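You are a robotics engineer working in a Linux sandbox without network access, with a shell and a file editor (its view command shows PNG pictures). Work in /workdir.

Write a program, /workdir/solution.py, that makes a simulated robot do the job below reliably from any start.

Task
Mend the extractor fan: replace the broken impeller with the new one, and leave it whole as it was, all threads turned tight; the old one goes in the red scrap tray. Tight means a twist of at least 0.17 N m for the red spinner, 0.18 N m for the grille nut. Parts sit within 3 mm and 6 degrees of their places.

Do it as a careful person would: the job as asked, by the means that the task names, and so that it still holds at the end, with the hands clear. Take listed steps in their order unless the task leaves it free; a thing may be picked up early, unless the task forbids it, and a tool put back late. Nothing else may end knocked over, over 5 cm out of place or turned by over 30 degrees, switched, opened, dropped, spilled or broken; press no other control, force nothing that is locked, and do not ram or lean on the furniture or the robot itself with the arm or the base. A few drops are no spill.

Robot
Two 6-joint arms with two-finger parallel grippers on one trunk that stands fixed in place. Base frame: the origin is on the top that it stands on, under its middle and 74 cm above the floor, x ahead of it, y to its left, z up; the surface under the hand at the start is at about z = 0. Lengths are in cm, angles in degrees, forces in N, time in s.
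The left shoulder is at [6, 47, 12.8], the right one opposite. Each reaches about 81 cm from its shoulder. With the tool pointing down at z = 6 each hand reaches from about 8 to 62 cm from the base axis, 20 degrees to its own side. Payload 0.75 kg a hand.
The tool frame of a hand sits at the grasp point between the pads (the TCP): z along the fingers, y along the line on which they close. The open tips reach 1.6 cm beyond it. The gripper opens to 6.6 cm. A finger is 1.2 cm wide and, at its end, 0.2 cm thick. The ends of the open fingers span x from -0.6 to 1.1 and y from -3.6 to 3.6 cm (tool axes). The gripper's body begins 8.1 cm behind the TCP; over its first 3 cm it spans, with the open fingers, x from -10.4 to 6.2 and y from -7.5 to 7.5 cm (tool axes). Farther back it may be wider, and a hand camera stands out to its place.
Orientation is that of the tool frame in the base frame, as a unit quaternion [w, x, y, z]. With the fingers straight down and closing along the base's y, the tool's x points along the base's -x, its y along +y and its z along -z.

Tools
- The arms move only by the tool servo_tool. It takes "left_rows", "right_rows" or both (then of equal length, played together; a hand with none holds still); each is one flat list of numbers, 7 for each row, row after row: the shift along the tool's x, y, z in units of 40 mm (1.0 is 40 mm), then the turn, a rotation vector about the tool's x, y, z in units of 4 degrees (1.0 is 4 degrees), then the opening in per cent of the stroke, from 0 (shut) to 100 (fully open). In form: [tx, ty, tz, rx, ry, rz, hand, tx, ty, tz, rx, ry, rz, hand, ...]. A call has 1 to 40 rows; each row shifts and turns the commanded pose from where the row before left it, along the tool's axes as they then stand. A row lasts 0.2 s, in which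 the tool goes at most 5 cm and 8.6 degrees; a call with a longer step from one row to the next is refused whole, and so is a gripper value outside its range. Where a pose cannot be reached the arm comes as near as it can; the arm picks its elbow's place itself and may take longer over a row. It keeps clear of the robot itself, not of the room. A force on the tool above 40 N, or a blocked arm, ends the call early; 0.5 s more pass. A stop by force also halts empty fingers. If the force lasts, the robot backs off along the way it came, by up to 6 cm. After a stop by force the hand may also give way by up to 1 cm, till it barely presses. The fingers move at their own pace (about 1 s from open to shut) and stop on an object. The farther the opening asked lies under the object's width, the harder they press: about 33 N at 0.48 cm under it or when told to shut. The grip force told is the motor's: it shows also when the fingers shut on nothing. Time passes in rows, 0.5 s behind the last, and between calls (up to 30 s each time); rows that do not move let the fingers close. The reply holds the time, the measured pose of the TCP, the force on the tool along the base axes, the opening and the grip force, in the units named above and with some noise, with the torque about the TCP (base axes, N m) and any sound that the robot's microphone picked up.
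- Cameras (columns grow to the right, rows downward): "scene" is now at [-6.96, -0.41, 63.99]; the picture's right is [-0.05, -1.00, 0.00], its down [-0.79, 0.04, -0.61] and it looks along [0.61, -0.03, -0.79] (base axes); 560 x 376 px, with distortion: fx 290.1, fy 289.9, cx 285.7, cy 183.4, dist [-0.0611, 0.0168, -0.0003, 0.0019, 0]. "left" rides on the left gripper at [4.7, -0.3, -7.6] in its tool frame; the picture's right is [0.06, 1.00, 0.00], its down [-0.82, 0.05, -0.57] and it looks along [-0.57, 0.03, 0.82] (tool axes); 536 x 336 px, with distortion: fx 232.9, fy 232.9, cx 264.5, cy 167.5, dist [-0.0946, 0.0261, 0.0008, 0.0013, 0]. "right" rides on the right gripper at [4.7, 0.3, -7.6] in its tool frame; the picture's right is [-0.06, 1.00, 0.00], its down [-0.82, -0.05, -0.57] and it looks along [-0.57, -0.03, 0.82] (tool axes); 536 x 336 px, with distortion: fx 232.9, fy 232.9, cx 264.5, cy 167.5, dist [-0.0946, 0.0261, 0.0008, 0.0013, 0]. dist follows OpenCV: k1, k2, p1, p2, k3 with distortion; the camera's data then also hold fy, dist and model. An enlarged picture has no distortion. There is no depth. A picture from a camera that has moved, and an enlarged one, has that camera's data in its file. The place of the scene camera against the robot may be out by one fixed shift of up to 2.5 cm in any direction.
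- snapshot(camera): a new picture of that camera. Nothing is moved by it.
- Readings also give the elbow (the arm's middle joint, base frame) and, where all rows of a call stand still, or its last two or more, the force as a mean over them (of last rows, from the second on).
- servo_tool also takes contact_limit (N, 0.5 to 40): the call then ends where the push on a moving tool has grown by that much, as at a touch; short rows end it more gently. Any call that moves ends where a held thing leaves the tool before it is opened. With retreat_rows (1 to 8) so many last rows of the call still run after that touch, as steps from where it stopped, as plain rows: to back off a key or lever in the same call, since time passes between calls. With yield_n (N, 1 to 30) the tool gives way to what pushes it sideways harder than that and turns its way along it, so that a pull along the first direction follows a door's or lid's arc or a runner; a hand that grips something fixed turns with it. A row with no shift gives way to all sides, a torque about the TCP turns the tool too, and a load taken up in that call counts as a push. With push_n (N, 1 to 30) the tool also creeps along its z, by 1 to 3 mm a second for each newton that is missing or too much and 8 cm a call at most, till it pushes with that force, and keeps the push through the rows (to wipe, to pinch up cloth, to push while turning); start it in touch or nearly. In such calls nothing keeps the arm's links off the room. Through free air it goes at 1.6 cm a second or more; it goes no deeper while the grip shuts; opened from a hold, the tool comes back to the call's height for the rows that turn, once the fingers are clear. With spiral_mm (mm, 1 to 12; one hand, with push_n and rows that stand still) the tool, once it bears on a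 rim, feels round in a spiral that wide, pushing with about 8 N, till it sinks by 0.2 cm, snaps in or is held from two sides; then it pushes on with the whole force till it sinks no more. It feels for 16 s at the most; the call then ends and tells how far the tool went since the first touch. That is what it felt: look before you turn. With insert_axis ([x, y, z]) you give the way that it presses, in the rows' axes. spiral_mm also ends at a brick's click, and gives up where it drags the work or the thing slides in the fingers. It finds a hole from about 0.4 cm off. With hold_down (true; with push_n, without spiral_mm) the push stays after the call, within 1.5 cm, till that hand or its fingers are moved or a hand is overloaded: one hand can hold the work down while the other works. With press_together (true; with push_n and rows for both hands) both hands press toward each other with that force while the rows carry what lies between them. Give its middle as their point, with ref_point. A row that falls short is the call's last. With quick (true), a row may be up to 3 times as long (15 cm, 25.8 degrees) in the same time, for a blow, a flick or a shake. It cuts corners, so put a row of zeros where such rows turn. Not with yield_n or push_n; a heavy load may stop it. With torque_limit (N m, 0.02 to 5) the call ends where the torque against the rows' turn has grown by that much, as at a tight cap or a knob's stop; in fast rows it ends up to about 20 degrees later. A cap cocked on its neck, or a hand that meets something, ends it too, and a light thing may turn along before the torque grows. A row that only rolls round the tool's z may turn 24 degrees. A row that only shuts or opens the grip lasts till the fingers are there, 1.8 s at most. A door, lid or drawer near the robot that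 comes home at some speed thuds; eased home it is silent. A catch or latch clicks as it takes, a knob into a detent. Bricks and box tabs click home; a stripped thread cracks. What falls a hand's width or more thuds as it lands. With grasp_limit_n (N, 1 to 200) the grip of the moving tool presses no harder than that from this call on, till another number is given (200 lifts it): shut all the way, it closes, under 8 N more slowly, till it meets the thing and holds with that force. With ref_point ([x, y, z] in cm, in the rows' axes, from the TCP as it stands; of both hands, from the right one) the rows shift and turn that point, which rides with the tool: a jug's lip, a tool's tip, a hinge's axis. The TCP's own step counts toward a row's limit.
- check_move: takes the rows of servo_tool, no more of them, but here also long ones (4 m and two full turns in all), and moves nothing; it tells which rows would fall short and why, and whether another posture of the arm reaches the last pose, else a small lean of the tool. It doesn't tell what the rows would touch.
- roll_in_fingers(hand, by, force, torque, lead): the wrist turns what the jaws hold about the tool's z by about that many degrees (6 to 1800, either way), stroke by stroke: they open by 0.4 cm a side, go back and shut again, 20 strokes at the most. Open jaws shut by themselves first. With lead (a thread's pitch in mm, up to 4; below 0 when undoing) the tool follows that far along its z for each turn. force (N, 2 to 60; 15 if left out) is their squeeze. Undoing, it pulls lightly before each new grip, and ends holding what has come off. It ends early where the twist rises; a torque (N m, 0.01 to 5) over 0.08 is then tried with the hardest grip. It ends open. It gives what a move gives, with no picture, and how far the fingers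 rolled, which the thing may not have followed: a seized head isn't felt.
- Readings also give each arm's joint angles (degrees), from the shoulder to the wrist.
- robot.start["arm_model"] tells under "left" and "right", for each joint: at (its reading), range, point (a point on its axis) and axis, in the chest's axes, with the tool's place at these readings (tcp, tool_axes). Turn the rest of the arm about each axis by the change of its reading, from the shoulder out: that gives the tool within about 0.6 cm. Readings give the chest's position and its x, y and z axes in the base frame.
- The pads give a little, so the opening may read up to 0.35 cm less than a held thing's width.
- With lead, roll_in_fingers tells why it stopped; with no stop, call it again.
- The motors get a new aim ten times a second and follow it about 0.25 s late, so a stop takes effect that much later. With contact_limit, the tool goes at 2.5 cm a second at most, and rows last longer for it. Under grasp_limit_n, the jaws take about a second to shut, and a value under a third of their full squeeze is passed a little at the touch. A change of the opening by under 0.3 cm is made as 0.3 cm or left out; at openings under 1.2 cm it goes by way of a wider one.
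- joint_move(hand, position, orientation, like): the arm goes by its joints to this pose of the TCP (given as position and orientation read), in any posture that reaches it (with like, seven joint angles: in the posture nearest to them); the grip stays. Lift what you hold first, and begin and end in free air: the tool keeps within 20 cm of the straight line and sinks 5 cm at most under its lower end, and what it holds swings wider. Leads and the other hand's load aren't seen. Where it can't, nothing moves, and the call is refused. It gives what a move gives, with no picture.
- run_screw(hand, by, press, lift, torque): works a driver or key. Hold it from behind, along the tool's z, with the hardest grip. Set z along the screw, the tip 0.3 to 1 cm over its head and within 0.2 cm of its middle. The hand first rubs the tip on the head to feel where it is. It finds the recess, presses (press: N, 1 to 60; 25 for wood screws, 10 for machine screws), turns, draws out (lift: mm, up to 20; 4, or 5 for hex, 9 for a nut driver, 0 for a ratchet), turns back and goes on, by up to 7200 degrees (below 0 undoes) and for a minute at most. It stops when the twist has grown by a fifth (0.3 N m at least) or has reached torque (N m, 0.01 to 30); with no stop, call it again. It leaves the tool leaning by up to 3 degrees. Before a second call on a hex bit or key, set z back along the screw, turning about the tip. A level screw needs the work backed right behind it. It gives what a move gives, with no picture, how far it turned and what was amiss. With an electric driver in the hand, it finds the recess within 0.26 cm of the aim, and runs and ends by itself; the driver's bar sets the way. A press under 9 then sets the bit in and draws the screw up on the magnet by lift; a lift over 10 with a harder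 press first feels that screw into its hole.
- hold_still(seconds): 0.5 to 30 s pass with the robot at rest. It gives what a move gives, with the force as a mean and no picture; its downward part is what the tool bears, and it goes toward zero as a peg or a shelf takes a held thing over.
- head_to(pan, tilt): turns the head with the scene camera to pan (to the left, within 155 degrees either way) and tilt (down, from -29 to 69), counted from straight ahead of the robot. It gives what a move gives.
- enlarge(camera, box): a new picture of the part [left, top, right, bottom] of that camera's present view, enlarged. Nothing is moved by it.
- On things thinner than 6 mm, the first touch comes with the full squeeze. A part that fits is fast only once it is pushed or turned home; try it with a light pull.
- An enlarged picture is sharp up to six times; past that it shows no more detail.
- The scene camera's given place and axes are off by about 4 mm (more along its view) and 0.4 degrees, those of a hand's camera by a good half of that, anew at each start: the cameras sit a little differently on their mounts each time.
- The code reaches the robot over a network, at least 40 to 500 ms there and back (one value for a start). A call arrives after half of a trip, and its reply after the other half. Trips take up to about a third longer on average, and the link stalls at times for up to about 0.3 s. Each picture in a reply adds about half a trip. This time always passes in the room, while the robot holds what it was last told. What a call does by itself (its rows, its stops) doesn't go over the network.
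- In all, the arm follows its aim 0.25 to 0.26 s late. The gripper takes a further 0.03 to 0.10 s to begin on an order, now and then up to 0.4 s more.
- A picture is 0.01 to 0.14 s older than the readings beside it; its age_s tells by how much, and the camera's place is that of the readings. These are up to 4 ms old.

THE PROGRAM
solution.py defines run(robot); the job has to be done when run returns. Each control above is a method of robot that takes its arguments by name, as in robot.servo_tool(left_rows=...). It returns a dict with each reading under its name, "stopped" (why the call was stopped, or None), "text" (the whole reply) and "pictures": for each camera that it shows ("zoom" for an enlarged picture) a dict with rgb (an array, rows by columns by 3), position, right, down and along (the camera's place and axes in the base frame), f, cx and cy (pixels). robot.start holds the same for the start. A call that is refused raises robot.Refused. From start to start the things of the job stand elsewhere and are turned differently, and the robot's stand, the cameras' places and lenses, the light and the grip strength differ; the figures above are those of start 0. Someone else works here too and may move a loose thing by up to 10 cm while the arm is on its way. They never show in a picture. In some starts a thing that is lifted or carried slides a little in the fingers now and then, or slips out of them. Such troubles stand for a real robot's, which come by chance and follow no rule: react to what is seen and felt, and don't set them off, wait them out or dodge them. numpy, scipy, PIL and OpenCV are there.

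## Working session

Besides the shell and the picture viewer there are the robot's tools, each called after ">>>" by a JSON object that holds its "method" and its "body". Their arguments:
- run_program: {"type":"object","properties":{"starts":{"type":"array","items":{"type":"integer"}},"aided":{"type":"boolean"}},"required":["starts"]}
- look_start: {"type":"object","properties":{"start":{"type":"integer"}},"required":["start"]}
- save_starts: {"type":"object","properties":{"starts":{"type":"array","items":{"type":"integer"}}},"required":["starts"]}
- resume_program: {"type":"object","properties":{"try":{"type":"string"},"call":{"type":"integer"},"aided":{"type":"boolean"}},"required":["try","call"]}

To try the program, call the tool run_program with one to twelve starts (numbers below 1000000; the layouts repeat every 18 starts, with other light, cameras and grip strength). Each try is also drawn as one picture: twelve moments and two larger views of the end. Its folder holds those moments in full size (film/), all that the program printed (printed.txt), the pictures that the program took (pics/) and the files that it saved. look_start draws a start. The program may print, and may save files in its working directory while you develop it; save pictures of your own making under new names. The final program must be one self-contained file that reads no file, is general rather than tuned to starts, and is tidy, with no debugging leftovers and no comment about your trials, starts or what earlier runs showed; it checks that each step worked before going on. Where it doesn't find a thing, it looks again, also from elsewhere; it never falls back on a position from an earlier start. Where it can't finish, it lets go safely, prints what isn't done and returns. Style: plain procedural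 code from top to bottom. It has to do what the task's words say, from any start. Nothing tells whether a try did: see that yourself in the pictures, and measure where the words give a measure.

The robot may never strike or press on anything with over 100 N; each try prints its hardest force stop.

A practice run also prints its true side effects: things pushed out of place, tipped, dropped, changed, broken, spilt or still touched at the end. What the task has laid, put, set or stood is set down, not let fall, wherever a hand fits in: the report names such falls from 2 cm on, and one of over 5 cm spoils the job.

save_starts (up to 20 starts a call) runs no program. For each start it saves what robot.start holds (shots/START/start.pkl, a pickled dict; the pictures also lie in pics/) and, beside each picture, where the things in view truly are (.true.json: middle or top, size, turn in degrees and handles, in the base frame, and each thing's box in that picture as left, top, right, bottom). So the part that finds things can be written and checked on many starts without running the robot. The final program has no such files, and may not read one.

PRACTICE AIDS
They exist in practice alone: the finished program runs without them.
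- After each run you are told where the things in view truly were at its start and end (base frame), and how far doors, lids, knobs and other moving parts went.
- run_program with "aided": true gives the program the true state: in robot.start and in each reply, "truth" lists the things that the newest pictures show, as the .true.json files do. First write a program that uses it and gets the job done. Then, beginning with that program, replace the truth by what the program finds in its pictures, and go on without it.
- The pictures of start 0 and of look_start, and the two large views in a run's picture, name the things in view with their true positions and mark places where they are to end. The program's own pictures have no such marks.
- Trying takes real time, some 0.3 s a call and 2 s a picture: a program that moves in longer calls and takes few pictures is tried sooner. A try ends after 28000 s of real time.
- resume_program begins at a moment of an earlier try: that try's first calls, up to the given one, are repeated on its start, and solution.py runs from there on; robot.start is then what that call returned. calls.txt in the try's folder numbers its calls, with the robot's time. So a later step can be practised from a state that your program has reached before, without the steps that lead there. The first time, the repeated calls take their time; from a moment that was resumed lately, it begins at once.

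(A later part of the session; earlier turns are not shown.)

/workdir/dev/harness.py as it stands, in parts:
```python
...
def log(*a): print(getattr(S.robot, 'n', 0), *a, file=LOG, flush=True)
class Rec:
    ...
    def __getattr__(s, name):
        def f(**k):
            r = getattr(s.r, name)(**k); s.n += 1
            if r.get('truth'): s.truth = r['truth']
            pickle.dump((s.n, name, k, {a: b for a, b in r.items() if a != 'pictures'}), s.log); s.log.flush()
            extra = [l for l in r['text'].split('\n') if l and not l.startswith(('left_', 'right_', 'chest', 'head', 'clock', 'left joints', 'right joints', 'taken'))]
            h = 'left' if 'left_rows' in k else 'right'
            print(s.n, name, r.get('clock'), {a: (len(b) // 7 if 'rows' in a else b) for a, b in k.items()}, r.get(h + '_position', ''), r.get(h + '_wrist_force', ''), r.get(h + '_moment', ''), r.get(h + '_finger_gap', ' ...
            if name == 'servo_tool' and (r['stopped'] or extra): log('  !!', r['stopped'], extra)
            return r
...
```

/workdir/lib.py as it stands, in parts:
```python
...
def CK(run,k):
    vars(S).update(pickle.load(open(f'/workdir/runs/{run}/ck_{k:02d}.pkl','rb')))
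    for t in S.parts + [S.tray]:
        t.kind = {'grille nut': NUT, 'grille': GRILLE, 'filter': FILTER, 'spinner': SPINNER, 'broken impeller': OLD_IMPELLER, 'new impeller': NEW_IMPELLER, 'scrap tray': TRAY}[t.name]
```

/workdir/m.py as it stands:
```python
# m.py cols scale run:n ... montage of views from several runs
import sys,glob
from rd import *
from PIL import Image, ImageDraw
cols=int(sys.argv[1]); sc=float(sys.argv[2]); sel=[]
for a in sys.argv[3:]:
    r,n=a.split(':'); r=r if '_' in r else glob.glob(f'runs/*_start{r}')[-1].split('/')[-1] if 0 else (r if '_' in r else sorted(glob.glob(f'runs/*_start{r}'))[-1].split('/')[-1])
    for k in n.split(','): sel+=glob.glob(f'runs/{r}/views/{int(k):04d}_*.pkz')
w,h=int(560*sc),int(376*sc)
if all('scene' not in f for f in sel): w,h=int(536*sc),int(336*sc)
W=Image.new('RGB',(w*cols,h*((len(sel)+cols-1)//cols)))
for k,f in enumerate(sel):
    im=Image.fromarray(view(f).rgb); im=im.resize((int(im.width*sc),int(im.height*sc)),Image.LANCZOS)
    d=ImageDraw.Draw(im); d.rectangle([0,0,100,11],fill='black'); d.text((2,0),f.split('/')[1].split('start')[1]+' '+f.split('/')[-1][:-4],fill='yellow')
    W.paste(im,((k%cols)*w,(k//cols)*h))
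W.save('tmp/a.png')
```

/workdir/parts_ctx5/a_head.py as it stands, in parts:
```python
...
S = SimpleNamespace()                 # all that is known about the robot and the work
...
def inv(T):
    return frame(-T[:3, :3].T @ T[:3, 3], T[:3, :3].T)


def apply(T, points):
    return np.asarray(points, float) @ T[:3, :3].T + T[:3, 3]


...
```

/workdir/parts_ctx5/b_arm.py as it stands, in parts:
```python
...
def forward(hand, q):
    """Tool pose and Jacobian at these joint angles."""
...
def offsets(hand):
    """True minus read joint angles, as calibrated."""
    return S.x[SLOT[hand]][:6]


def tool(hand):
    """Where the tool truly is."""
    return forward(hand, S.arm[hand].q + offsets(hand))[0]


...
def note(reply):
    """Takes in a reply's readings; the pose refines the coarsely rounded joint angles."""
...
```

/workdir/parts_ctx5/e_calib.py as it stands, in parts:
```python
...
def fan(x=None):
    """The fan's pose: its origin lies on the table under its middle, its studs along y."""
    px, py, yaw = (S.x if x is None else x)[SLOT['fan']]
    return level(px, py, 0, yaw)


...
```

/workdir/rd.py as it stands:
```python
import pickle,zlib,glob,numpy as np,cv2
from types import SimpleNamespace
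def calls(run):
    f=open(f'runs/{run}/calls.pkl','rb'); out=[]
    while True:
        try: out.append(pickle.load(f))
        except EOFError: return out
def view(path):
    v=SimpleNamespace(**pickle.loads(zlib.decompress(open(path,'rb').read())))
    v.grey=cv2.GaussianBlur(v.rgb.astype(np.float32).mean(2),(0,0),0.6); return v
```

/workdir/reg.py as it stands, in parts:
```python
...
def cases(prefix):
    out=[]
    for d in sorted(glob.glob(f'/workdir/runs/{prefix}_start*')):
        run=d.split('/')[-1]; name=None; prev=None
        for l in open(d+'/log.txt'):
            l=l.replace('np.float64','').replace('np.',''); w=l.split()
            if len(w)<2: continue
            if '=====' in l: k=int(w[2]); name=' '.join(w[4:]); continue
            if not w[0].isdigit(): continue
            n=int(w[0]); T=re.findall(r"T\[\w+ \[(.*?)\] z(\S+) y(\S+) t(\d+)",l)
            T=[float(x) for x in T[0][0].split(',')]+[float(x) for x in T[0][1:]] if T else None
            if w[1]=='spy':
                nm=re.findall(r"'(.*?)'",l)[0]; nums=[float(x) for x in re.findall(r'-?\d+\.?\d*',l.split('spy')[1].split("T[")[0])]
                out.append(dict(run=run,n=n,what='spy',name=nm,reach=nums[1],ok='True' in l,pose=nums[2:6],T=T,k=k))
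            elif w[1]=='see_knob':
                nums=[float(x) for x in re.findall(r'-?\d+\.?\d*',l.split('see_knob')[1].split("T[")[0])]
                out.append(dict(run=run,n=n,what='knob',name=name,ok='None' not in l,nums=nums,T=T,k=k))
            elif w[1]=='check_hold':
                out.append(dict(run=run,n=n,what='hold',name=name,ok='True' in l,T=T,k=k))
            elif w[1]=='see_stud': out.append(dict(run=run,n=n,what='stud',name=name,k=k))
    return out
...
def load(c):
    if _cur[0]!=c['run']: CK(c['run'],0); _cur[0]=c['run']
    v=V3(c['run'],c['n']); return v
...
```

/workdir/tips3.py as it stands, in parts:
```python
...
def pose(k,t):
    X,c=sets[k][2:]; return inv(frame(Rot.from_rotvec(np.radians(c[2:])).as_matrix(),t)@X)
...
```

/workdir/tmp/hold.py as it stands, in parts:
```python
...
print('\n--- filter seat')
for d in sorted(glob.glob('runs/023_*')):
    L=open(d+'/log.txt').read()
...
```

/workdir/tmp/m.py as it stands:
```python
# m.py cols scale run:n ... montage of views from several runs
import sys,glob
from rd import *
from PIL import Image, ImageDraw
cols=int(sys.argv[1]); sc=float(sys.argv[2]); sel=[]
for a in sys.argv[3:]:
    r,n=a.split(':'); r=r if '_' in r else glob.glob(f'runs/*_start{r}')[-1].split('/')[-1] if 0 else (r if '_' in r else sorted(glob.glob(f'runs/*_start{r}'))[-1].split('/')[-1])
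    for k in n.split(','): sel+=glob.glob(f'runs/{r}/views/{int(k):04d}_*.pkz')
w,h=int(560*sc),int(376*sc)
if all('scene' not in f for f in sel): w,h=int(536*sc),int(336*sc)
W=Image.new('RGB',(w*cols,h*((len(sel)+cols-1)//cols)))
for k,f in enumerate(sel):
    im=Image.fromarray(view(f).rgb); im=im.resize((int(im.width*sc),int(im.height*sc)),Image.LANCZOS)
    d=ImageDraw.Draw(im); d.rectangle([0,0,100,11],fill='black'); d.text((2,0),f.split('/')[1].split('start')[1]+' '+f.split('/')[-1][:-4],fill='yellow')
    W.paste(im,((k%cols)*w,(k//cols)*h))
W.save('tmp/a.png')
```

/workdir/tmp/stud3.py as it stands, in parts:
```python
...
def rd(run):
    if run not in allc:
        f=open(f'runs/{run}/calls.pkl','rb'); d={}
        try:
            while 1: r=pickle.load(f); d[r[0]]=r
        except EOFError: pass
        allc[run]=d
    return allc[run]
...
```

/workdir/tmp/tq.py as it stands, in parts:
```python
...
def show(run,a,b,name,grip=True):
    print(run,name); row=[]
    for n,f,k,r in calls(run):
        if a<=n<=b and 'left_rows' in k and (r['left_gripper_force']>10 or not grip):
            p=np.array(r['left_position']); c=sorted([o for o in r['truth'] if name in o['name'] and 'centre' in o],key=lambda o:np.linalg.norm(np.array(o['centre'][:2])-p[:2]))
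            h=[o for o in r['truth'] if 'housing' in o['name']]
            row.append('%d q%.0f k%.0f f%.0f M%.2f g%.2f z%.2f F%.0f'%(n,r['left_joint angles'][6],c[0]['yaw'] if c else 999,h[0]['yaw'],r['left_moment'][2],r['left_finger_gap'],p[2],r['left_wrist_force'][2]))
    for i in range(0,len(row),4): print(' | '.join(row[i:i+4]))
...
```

```bash
cd /workdir; grep -h DROPPED runs/02*/log.txt | cut -c1-200; grep -l DROPPED runs/02*/log.txt; python3 st.py 022_start2 2 2 | cut -c1-1200; python3 st.py 023_start121 0 12 | grep -B2 -A3 DROPPED | cut -c1-700; python3 m.py 3 0.7 022_start2:265,266,268,270 ; ls runs/023_start121; cat runs/023_start121/*.txt | grep -i -n "slip\|slid\|drop\|fell" | cut -c1-300 | head
```

```text
264 DROPPED grille [21.91, 13.75, 17.74, 2.09, 0.16] 0.0 T[gril [25.9, 12.9] z1.4 y81.0 t40]
698 DROPPED grille [2.51, 15.1, 17.04, -0.0, 0.11] 0.0 T[gril [2.9, 14.5] z0.0 y91.0 t0]
runs/022_start2/log.txt
runs/023_start121/log.txt

250 ===== 2 remove grille
 spot(7.0,15.25) 263:TAKE T(34.0,12.2 z12.1 y94 t0)
 spot(7.0,15.25) 264:STOP[pped in row 7 (left hand): the held thing left the tool; the commanded pose is] 264 DROPPED grille [21.91, 13.75, 17.74, 2.09, 0.16] 0.0 T[gril [25.9, 12.9] z1.4 y81.0 t40]
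 spot(7.0,15.25) 268:spy(2.5,NO 21.99,13.74,0.7) T(25.9,12.9 z1.4 y81 t40) 268:spy(14,NO 21.99,13.74,0.7) T(25.9,12.9 z1.4 y81 t40) 270:spy(2.5,NO 21.99,13.74,0.7) T(25.9,12.9 z1.4 y81 t40) 270:spy(14,NO 21.99,13.74,0.7) T(25.9,12.9 z1.4 y81 t40) 272:spy(2.5,NO 21.99,13.74,0.7) T(25.9,12.9 z1.4 y81 t40) 272:spy(14,NO 21.99,13.74,0.7) T(25.9,12.9 z1.4 y81 t40) 274:spy(2.5,NO 21.99,13.74,0.7) T(25.9,12.9 z1.4 y81 t40) 274:spy(14,NO 21.99,13.74,0.7) T(25.9,12.9 z1.4 y81 t40) 279:spy(17,NO 21.99,13.74,0.7) T(25.9,12.9 z1.4 y81 t40) 282:spy(17,NO 21.99,13.74,0.7) T(25.9,12.9 z1.4 y81 t40) 285:spy(17,NO 21.99,13.74,0.7) T(25.9,12.9 z1.4 y81 t40) 288:spy(17,NO 21.99,13.74,0.7) T(25.9,12.9 z1.4 y81 t40) 291:spy(17,NO 21.99,13.74,0.7) T(25.9,12.9 z1.4 y81 t40) 294:spy(17,NO 21.99,13.74,0.7) T(25.9,12.9 z1.4 y81 t40) 297:spy(17,NO 21.99,13.74,0.7) T(25.9,12.9 z1.4 y81 t40) 300:spy(17,NO 21.99,13.74,0.7) T(25.9,12.9 z1.4 y81 t40) 303:spy(17,NO 21.99,13.74,0.7) T(25.9,12.9 z1.4 y81 t40) 303:LETGO[<run_path>.Trouble: the grille is not to be found]
 spot(7.0,15.25) 310:spy(2.5,NO 21.99,13.74,0.7) T(25.9,12.9 z1.4 y81 t40) 310:spy(14,NO 21.99,13.74,0.7) T(25.9,12.9 z1.4 y81 t40) 312:spy(2.5,NO 21.99,13.74,0.7) T(25.9,12.9 z1.4 y81 t40) 312:spy(14,NO 21.99,13.74,0.7) T(25.9,12.9 z1.4 y81 t40) 314:spy(2.5,NO 21.99,13.74,0.7) T(25.9,12.9 z1.4 y81 t40) 314:spy(14,NO 21.99,13.74,0.7) T(25.9,12.9 z1.4 y81 t40) 316:spy(2.5,NO 21.99,13.74,0.7) T(25.9,12.9 z1.4 y81 t40) 316:spy(14,NO 21.99,13.74,0.7) T(25.9,12.9 z1.4 y81 t40) 321:spy(17,NO 21.99,13.74,0.7) T(25.9,12.9 z1.4 y81 t40) 324:spy(17,NO 21.99,13.74,0.7) T(25.9,12.9 z1.4 y81 t40) 327:spy(17,NO 21.99,13.74,0.7) T(25.9,12.9 z1.4 y81 t40) 330:spy(17,NO 21.99,13.74,0.7) T(25.9,12.9 z1.4 y81 t40) 333:spy(17,NO 21.99,13.74,0.7) T(25.9,12.9 z1.4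 y81 t40) 336:spy(17,NO 21.99,13.74,0.7) T(25.9,12.9 z1.4 y81 t40) 339:spy(17,NO 21.99,13.74,0.7) T(25.9,12.9 z1.4 y81 t40) 342:spy(17,NO 21.99,13.74,0.7) T(25.9,12.9 z1.4 y81 t40) 345:spy(17,NO 21.99,13.74,0.7) T(25.9,12.9 z1.4 y81 t40) 345:LETGO[<run_path>.Trouble: the grille is not to be found]
 spot(7.0,15.25) 352:spy(2.5,NO 21.99,13.74,0.7) T(25.9,12.9 z1.4 y81 t40) 352:spy(14,NO 21.99,13.74,0.7) T(25.9,12.9 z1.4 y81 t40) 354:spy(2.5,NO 21.99,13.74,0.7) T(25.9,12.9 z1.4 y81 t40) 354:spy(14,NO 21.99,13.74,0.7) T(25.9,12.9 z1.4 y81 t40) 356:spy(2.5,NO 21.99,13.74,0.7) T(25.9,12.9 z1.4 y81 t40) 356:spy(14,NO 21.99,13.74,0.7) T(25.9,12.9 z1.4 y81 t40) 358:spy(2.5,NO 21.99,13.74,0.7) T(25.9,12.9 z1.4 y81 t40) 358:spy(14,NO 21.99,13.74,0.7) T(25.9,12.9 z1.4 y81 t40) 363:spy(17,NO 21.99,13.74,0.7) T(25.9,12.9 z1.4 y81 t40) 366:spy(17,NO 21.99,13.74,0.7) T(25.9,12.9 z1.4 y81 t40) 369:spy(17,NO 21.99,13.74,0.7) T(25.9,12.9 z1.4 y81 t40) 372:spy(17,NO 21.99,13.74,0.7) T(25.9,12.9 z1.4 y81 t40) 375:spy(17,NO 21.99,13.74,0.7) T(25.9,12.9 z1.4 y81 t40) 378:spy(17,NO 21.99,13.74,0.7) T(25.9,12.9 z1.4 y81 t40) 381:spy(17,NO 21.99,13.74,0.7) T(25.9,12.9 z1.4 y81 t40) 384:spy(17,NO 21.99,13.74,0.7) T(25.9,12.9 z1.4 y81 t40) 387:spy(17,NO 21.99,13.74,0.7) T(25.9,12.9 z1.4 y81 t40) 387:LETGO[<run_path>.Trouble: the grille is not to be found]
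 392 Traceback (most recent call last):

683 ===== 9 install grille
 687:spy(2.5,ok 2.44,14.92,0.0) 689:spy(1.5,ok 2.36,14.96,0.02) T(3.1,15.0 z0.0 y89 t0) 697:TAKE T(3.1,15.1 z1.4 y89 t0)
 698:STOP[pped in row 5 (left hand): the held thing left the tool; the commanded pose is] 698 DROPPED grille [2.51, 15.1, 17.04, -0.0, 0.11] 0.0 T[gril [2.9, 14.5] z0.0 y91.0 t0]
 704:spy(2.5,ok 2.24,14.3,0.0) 706:spy(1.5,ok 2.17,14.39,0.01) T(2.9,14.5 z0.0 y91 t0) 717:TAKE T(2.8,14.4 z1.4 y91 t0)
 722:hold(ok 0.07,0.02,-4.23,-0.29,-0.24 gap1.72) 729:hover(0.03,0.0,-0.07) 733:sink(0.35 d-0.02,0.18 F11.1) 736:MOUNT T(22.1,2.2 z7.2 y102 t1)
 
calls.pkl
calls.txt
ck_00.pkl
ck_01.pkl
ck_02.pkl
ck_03.pkl
ck_04.pkl
ck_05.pkl
ck_06.pkl
ck_07.pkl
ck_08.pkl
ck_09.pkl
ck_10.pkl
ck_11.pkl
ck_12.pkl
film
film.png
log.txt
mycalls.txt
pics
printed.txt
solution.py
views
1669:698 DROPPED grille [2.51, 15.1, 17.04, -0.0, 0.11] 0.0 T[gril [2.9, 14.5] z0.0 y91.0 t0]
```

View /workdir/tmp/a.png

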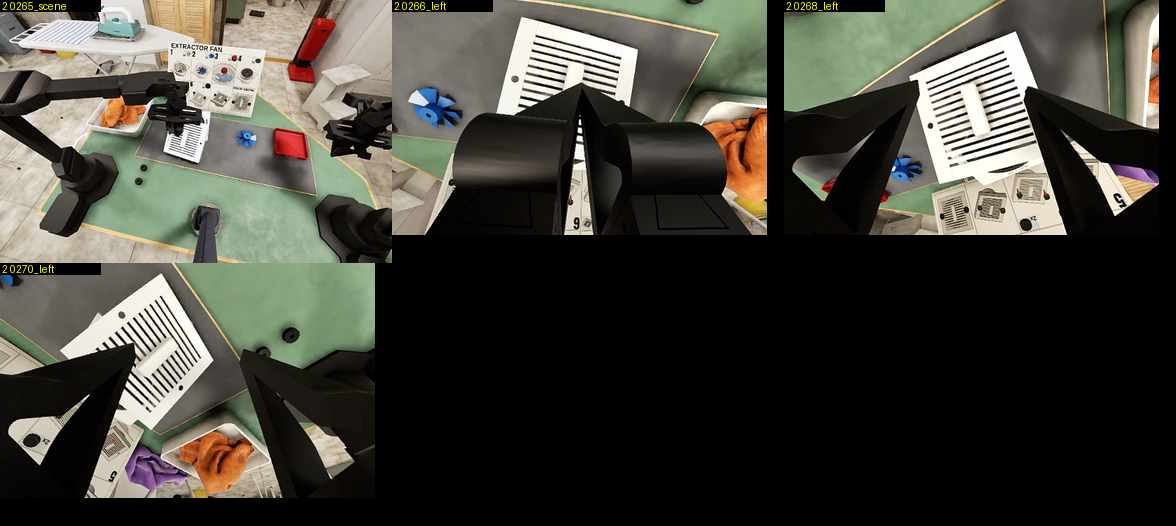

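```bash
cd /workdir && python3 st.py 023_start111 8 9 | cut -c1-500 | head -12; sed -n '/===== 8/,/===== 9/p' runs/023_start111/log.txt | tail -12 | sed 's/np.float64//g' | cut -c1-200; python3 - <<'E'
from lib import *
for d in sorted(glob.glob('runs/02[023]_*')):
    try: CK(d[5:],0)
    except Exception as e: continue
    B=inv(S.board); print(d[-3:], S.board[:2,3], apply(B,fan()[:3,3])[:2], apply(B,S.tray.pose[:3,3])[:2], end=' | ')
E
```

```text
693 ===== 8 install filter
 697:spy(2.5,ok -1.14,30.26,0.0) 699:spy(1.5,ok -1.18,30.34,0.02) T(-0.5,30.2 z0.0 y92 t0) 707:unsettled(-0.09,-0.18,0.08) 709:TAKE T(-0.3,30.2 z1.5 y92 t0)
 714:hold(ok 0.13,0.04,-2.2,0.19,-1.63 gap1.28) 728:hover(-0.03,0.03,-0.1) 731:sink(0.42 d-0.07,0.26 F14.7) 734:MOUNT T(28.1,15.1 z7.2 y96 t5)
 
734 ===== 9 install grille
 738:spy(2.5,ok 1.42,15.27,0.0) 740:spy(1.5,ok 1.39,15.32,-0.01) T(2.1,15.1 z0.0 y91 t0) 749:TAKE T(2.1,14.9 z1.4 y91 t0)
 752:seekS(0.77|0.01,-0.01,-0.03) 754:hold(ok -0.07,0.09,-4.33,-0.07,-0.24 gap1.71) 765:hover(-0.0,-0.05,-0.0) 769:sink(0.49 d0.05,0.15 F10.6) 771:hold(ok -0.1,0.04,-4.34,-0.33,0.39 gap1.71) 782:hover(-0.03,-0.01,0.04) 786:sink(0.44 d-0.02,0.11 F10.0) 789:MOUNT T(28.2,15.5 z7.2 y96 t2)

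707 settle (False, [-0.09, -0.18, 0.08, -0.2, 0.08, 0.11])
707 reach_round ('left', 'filter', True, 'T[filt [-0.5, 30.2] z0.0 y92.0 t0]')
708 shut (True, 1.28)
709 take ('left', 'filter', True, 'T[filt [-0.3, 30.2] z1.5 y92.0 t0]')
712 seek_fan ('scene', 712, ([0.96, 1.0], [-0.01, -0.02, 0.0, -0.12, -0.09, -0.05], [27.46, 15.75, -174.23]), 'T[hous [28.1, 15.5] z0.7 y96.0 t0]')
714 check_hold (np.True_, [0.13, 0.04, -2.2, 0.19, -1.63, 0.1], 1.28, 'T[filt [27.7, 14.7] z11.3 y96.0 t1]', [27.11, 15.0, 11.4, -83.79, 1.72])
719 settle (False, [0.12, -0.09, 0.05, -0.39, -0.55, -0.14])
728 hover [-0.03, 0.03, -0.1, -0.62, -0.12, 0.16]
731 sink ([0.0, 0.42], [27.49, 15.57, 9.62, -84.35, 1.82], [-0.07, 0.26], [1.4, -1.1, 14.7])
734 mount ('left', 'filter', True, 'T[filt [28.1, 15.1] z7.2 y96.0 t5]')
734 CK 09 1296.6 2189
734 ===== 9 install grille
rt0 [32.64 -0.92] [3.15 3.65] [  5.95 -27.39] | rt1 [26.81  1.42] [ 4.14 -0.95] [  5.88 -26.69] | t14 [25.8   1.39] [-3.7  -0.63] [  5.8  -26.95] | rt7 [28.68  3.39] [-1.18  5.99] [  5.8  -27.17] | t12 [32.81 -6.31] [4.26 8.67] [  6.09 -27.55] | rt2 [30.6  -2.61] [ 2.79 15.02] [  5.85 -27.12] | rt3 [24.87  0.39] [ 2.4  15.48] [  5.85 -27.08] | rt4 [32.94 -1.41] [2.75 7.67] [  5.6  -27.41] | rt5 [27.08  3.49] [ 2.23 12.77] [  5.78 -27.05] | rt6 [28.22  3.57] [1.86 5.24] [  5.69 -27.04] | rt8 [27.18  3.63] [3.32 1.38] [  5.71 -27.11] | rt9 [28.    3.22] [-7.26  0.01] [  5.51 -26.9 ] | 111 [24.61  0.06] [ 2.36 15.68] [  5.84 -26.98] | 112 [5.52 0.19] [30.15  5.99] [ 33.08 -29.03] | 113 [27.38  3.41] [ 1.92 12.82] [  5.48 -27.05] | 114 [28.25  3.84] [1.89 4.94] [  5.87 -27.25] | 116 [27.34  3.5 ] [3.16 1.53] [  5.38 -26.85] | 117 [27.75  3.8 ] [-7.01 -0.53] [  5.93 -27.37] | 118 [27.71  3.82] [1.28 4.28] [  5.84 -27.27] | 119 [27.78  4.24] [2.25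 1.12] [  5.95 -27.34] | 121 [25.96  2.94] [-4.98  0.58] [  5.67 -26.85] | 123 [27.67  2.83] [-4.93  3.61] [  5.42 -26.98] | 124 [28.57  3.67] [ 2.57 13.94] [  5.86 -27.24] | 125 [25.51  2.98] [3.03 8.94] [  5.87 -26.89] | 
```

```bash
cd /workdir && cat > tmp/sinks.py <<'E'
from lib import *
import re
# tool track through the final hover/sink of every mount in 023
for d in sorted(glob.glob('runs/023_*')):
    run=d[5:]; L=open(d+'/log.txt').read().replace('np.float64','').split('\n')
    C={c[0]:c for c in calls(run)} if 0 else None
    f=open(d+'/calls.pkl','rb'); C={}
    try:
        while 1: c=pickle.load(f); C[c[0]]=c
    except EOFError: pass
    CK(run,0); k=0
    for i,l in enumerate(L):
        w=l.split()
        if '=====' in l: k=int(w[2])
        if len(w)>1 and w[1]=='hover' and k in(8,9):
            n0=int(w[0]); s=[x for x in L[i+1:i+9] if ' sink ' in x][0]; n1=int(s.split()[0])
            P=[]
            for n in range(n0,n1+4):
                r=C[n][3]; note(r); P.append(np.r_[tool('left')[:3,3],r['left_wrist_force'][2]])
            P=np.array(P); P[:,:3]-=P[0,:3]
            print(run[-3:],k,' '.join('(%.2f %.2f %.2f F%.0f)%s'%(*p,'|' if j==n1-n0 else '') for j,p in enumerate(P))[21:])
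E
python3 tmp/sinks.py | cut -c1-230
```

```text
111 8 -0.00 -0.14 -0.37 F9) (0.03 -0.22 -0.63 F12) (0.03 -0.22 -0.63 F15)| (-0.02 -0.23 -0.58 F3) (-0.02 -0.29 -0.58 F-0) (-0.02 -0.50 2.46 F-3)Traceback (most recent call last):
  File "/workdir/tmp/sinks.py", line 19, in <module>
    r=C[n][3]; note(r); P.append(np.r_[tool('left')[:3,3],r['left_wrist_force'][2]])
               ~~~~^^^
  File "<string>", line 176, in note
KeyError: 'left_orientation'
```

```bash
cd /workdir && sed -i "s/for n in range(n0,n1+4):/for n in range(n0-2,n1+2):/; s/r=C\[n\]\[3\]; note(r);/r=C[n][3]\n                if 'left_orientation' not in r: continue\n                note(r);/; s/P\[:,:3\]-=P\[0,:3\]/P[:,:3]-=P[2,:3].copy()/; s/j==n1-n0 else/j==n1-n0+2 or j==2 else/; s/\[21:\])/)/" tmp/sinks.py && python3 tmp/sinks.py | cut -c1-230 | sed 's/0\././g'
```

```text
111 8 (-.03 .01 .00 F8) (.00 -.01 -.01 F9) (.00 .00 .00 F1)| (-.00 -.14 -.37 F9) (.03 -.22 -.63 F12) (.03 -.22 -.63 F15)| (-.02 -.23 -.58 F3)
111 9 (-.02 -.20 .11 F-2) (-.04 -.03 -.01 F1) (.00 .00 .00 F-2)| (-.20 -.13 -.50 F0) (-.13 -.16 -.93 F1) (-.05 -.17 -1.50 F4) (-.05 -.20 -1.56 F11)| (-.06 -.14 1.31 F-4)
111 9 (-.05 .19 -.03 F-2) (-.02 -.07 .00 F-2) (.00 .00 .00 F-1)| (-.02 .03 -.54 F2) (-.07 -.03 -1.05 F1) (-.06 -.02 -1.52 F1) (-.02 -.12 -1.57 F10)| (-.06 -.02 -1.52 F-3)
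113 8 (-.04 .14 -.01 F-2) (.05 .08 -.01 F-0) (.00 .00 .00 F0)| (.03 .04 -.50 F5) (.03 .04 -.59 F8)| (.04 .06 -.55 F-0)
113 9 (.04 -.12 -.01 F-2) (-.00 -.17 -.00 F-1) (.00 .00 .00 F-2)| (.01 -.15 -.51 F1) (-.05 -.16 -1.02 F1) (-.01 -.20 -1.50 F1) (.08 -.23 -1.72 F4) (.06 -.22 -1.73 F4)| (.04 -.20 -1.69 F-2)
114 8 (-.01 .03 .02 F1) (.04 .02 -.00 F-0) (.00 .00 .00 F-1)| (.03 -.03 -.50 F1) (.06 -.06 -.69 F4) (.06 -.07 -.70 F5)| (.08 -.10 -.71 F1)
114 9 (-.11 -.06 .21 F1) (-.10 -.04 .01 F1) (.00 .00 .00 F-1)| (-.09 -.07 -.47 F1) (-.07 -.08 -.97 F1) (.00 -.01 -1.45 F1) (-.06 -.13 -1.68 F4) (-.00 -.12 -1.72 F4)| (-.03 -.10 -1.72 F-0)
116 8 (-.02 -.03 .43 F1) (.01 -.06 .25 F2) (.00 .00 .00 F2)| (.01 .03 -.53 F2) (.05 -.04 -.60 F3)| (.05 -.04 -.58 F-2)
116 9 (.05 .11 -.18 F-2) (.06 .02 -.19 F-2) (.00 .00 .00 F-3)| (.09 .03 -.58 F0) (.06 .05 -1.25 F1) (.12 -.05 -1.65 F1) (.16 -.15 -2.03 F7) (.16 -.13 -2.02 F4)| (.14 -.08 -1.91 F-4)
117 8 (.04 -.07 .40 F2) (-.05 .13 .01 F5) (.00 .00 .00 F0)| (.04 -.08 -.41 F7) (.04 -.09 -.42 F6)| (.01 -.06 -.41 F-1)
117 9 (.03 .16 -.02 F-2) (.03 .16 -.01 F-2) (.00 .00 .00 F-1)| (.04 .20 -.67 F-0) (.05 .12 -1.19 F1) (.06 .10 -1.71 F3) (.08 .04 -1.74 F5)| (.06 .08 -1.73 F-1)
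118 8 (.00 -.03 -.01 F-1) (.06 .01 .01 F0) (.00 .00 .00 F0)| (-.02 -.01 -.42 F7) (-.05 -.03 -.59 F11) (-.07 -.04 -.59 F8)| (-.08 -.05 -.58 F0)
118 9 (.06 -.02 -.02 F-2) (-.04 -.13 -.02 F-2) (.00 .00 .00 F-1)| (.05 -.15 -.51 F6) (.05 -.18 -.69 F9) (.06 -.19 -.86 F10) (.08 -.21 -.88 F11)| (.18 -.21 .81 F-4)
118 9 (-.12 .01 -.02 F-2) (.07 .03 .02 F-1) (.00 .00 .00 F-1)| (-.05 .06 -.26 F-2) (-.13 .15 -.28 F-3)| (-.05 -.07 1.27 F-2)
118 9 (.06 -.04 .64 F1) (.01 -.06 .21 F2) (.00 .00 .00 F2)| (.02 -.02 -.39 F6) (.02 -.02 -.40 F12)| (.11 .04 1.16 F-4)
118 9 (-.02 .04 .46 F-0) (.02 -.01 .29 F1) (.00 .00 .00 F2)| (.03 -.01 -.56 F1) (.05 -.07 -1.13 F1) (.00 -.00 -1.76 F1) (.02 -.03 -1.86 F4)| (.06 -.01 -1.87 F-2)
121 8 (.02 -.03 -.01 F-1) (-.03 .06 -.01 F-1) (.00 .00 .00 F-1)| (-.01 -.09 -.38 F8) (-.02 -.07 -.43 F12)| (-.02 -.05 -.41 F4)
121 9 (.01 -.04 -.03 F-2) (.01 .11 -.04 F-2) (.00 .00 .00 F-2)| (.01 -.19 -.47 F6) (.07 -.15 -1.25 F1) (.07 -.19 -1.75 F8) (.05 -.17 -1.77 F11)| (.07 -.15 -1.73 F-2)
123 8 (.03 -.02 .72 F1) (.04 -.05 .38 F3) (.00 .00 .00 F2)| (.03 -.03 -.57 F3) (.06 -.15 -.73 F7) (.05 -.15 -.75 F6)| (.03 -.13 -.73 F-0)
123 9 (-.02 -.08 .58 F0) (.07 .02 .32 F1) (.00 .00 .00 F1)| (.06 -.12 -.54 F0) (.01 -.04 -1.16 F2) (.02 -.08 -1.68 F3) (.04 -.11 -1.87 F6)| (.00 -.10 -1.86 F-1)
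124 8 (.01 .08 .35 F1) (.04 .03 .18 F2) (.00 .00 .00 F3)| (.00 .01 -.54 F3) (-.01 -.03 -.71 F8) (-.02 -.05 -.77 F7)| (-.06 -.00 -.75 F-2)
124 9 (-.01 .01 -.02 F-2) (-.01 -.00 -.01 F-2) (.00 .00 .00 F-2)| (.11 .02 -.63 F0) (.07 -.01 -1.22 F1) (.10 -.01 -1.69 F4) (.12 -.02 -1.90 F4)| (.13 -.04 -1.93 F-2)
125 8 (.01 -.07 .26 F2) (-.05 .01 .01 F2) (.00 .00 .00 F-0)| (.00 -.03 -.56 F2) (.02 -.09 -.68 F6)| (-.02 -.07 -.64 F-1)
125 9 (.07 -.01 -.02 F-2) (-.01 .09 -.01 F-3) (.00 .00 .00 F-2)| (-.01 -.03 -.50 F2) (-.02 -.02 -1.02 F1) (-.04 -.01 -1.58 F1) (-.03 -.02 -1.74 F4) (-.02 -.02 -1.76 F4)| (-.04 -.06 -1.73 F-1)
```

```bash
cd /workdir && cat > tmp/sinks2.py <<'E'
from lib import *
A=[]
for d in sorted(glob.glob('runs/023_*')):
    run=d[5:]; L=open(d+'/log.txt').read().replace('np.float64','').split('\n')
    f=open(d+'/calls.pkl','rb'); C={}
    try:
        while 1: c=pickle.load(f); C[c[0]]=c
    except EOFError: pass
    CK(run,0); k=0
    for i,l in enumerate(L):
        w=l.split()
        if '=====' in l: k=int(w[2])
        if len(w)>1 and w[1]=='hover' and 'left_rows' in C[int(w[0])][2]:
            n0=int(w[0]); Q=[]; Z=[]
            for n in range(n0-2,n0+2):
                note(C[n][3]); Q.append(S.arm['left'].q.copy()); Z.append(tool('left')[:3,3])
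            Q=np.array(Q); Z=np.array(Z); T,J=forward('left',Q[2]+offsets('left'))
            want=np.linalg.solve(J,[0,0,-.6,0,0,0]); dq=Q[3]-Q[2]
            zero=abs(Z[2,2]-Z[1,2])<.06; drift=np.linalg.norm((Z[3]-Z[2])[:2])
            A.append((zero,drift,k))
            if drift>.13: print(run[-3:],k,'Z' if zero else 'D','%.2f'%drift,'prev',Q[1]-Q[0],Q[2]-Q[1],'want',want[:5],'dev',(dq-want)[:5])
A=np.array(A)
for z in(0,1): print(z,(A[:,0]==z).sum(),np.sqrt((A[A[:,0]==z,1]**2).mean()))
E
python3 tmp/sinks2.py | sed 's/0\././g; s/  */ /g' | cut -c1-200
```

```text
111 6 D .23 prev [ .02 .02 .96 -.01 -.88 .08] [-.01 .21 .4 -.11 -.91 . ] want [-. .43 .65 -. -1.08] dev [-.02 .1 -.08 .59 -.31]
111 7 Z .18 prev [-.01 .03 -. -.07 .8 .01] [-.01 .01 -.04 -. -.19 -. ] want [ . .47 .6 . -1.08] dev [-.12 -.06 -.03 .1 -.45]
111 8 Z .14 prev [-.02 -.01 .04 -.01 -.16 -. ] [ .04 .01 -.04 -.1 .09 -.02] want [-. .42 .65 -.01 -1.07] dev [ .08 -.07 -.38 .1 .26]
111 9 Z .24 prev [ .08 .2 -.02 -.38 .48 .09] [ .05 -.02 .01 -.23 .01 .1 ] want [-. .32 .77 -.01 -1.09] dev [ .25 -.15 -. .23 .01]
113 6 Z .21 prev [ .03 -.01 .02 .01 .47 .01] [ . .01 -.02 -. .1 . ] want [-. .43 .64 . -1.08] dev [ .02 .07 -.02 -. -.59]
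113 9 Z .15 prev [ .01 -. -.01 .18 -.02 .02] [-.01 .04 -.05 -.29 .44 -.01] want [ . .32 .76 -. -1.08] dev [ .03 .25 -.51 .19 .38]
116 10 D .15 prev [ .01 .32 .02 -.02 -.21 -. ] [ . .02 .22 -. -.29 -. ] want [-. .28 .77 . -1.05] dev [ .02 -.03 -.72 -.06 .55]
117 9 Z .21 prev [-.01 -.01 -.01 -. . -. ] [ .02 .01 -.04 .21 -.35 -. ] want [-. .22 .83 . -1.04] dev [-.03 .12 -.05 -.23 .56]
117 11 Z .18 prev [ .01 . -.02 .01 .08 .08] [-.03 .01 -.03 .35 -.31 .01] want [-. .31 .76 . -1.07] dev [ . -.17 -.37 .01 . ]
117 11 Z .25 prev [ .02 . .01 .02 .59 -.13] [ .03 -.01 -.02 -.08 .1 .01] want [ . .31 .76 -. -1.07] dev [-.05 .08 -.32 -.23 -.19]
118 6 D .18 prev [ .01 -.02 -.09 .28 -.69 .01] [ . .08 .02 -.3 .43 -.01] want [-. .32 .68 -. -1.01] dev [ .02 .04 -.37 .35 .17]
118 9 Z .16 prev [ .01 .01 -.02 .41 -.11 -.09] [-.04 .01 -.04 -.2 .32 -.03] want [-. .22 .82 -. -1.05] dev [ .04 .05 -.24 .02 -.15]
121 7 Z .13 prev [-.04 -.05 .02 .03 .75 .03] [ .02 -. -.03 .09 -.24 .07] want [-. .34 .64 . -.98] dev [-.01 -.29 -.14 .07 -.12]
121 9 Z .19 prev [ .04 .04 -.03 -.26 .45 .02] [-. -.02 -.05 .16 -.23 .09] want [-. .19 .85 . -1.05] dev [ .05 .19 -.55 .03 .16]
123 9 D .14 prev [-.02 .03 .45 -.32 -.44 -.04] [ .03 .01 .62 .16 -.8 .06] want [-. .26 .79 . -1.05] dev [-.01 .24 -.48 -.02 .25]
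123 11 Z .19 prev [-.03 .01 -.01 .21 .41 -.07] [ .02 .02 -. .4 -.02 -.05] want [-. .34 .75 . -1.09] dev [-.05 -.28 -.45 .07 .11]
123 11 Z .14 prev [ .02 -.01 -.02 .38 -. -.02] [-.02 -. .01 -. .31 -.01] want [-. .33 .76 . -1.09] dev [-.03 -.02 -.04 -.33 -.1 ]
124 10 Z .20 prev [ .02 .65 .27 -.05 -.29 -.2 ] [-.02 .02 -.02 .05 -.04 -.29] want [ . .39 .75 -. -1.14] dev [-.01 -.41 -.55 .02 .26]
125 10 Z .19 prev [-. .04 .24 -. -.29 . ] [ .02 -.02 -. -.3 -.22 . ] want [ . .35 .75 -. -1.11] dev [ .09 .02 -.26 .4 .32]
0 25 .08733669788249121
1 48 .12452106360221278
```

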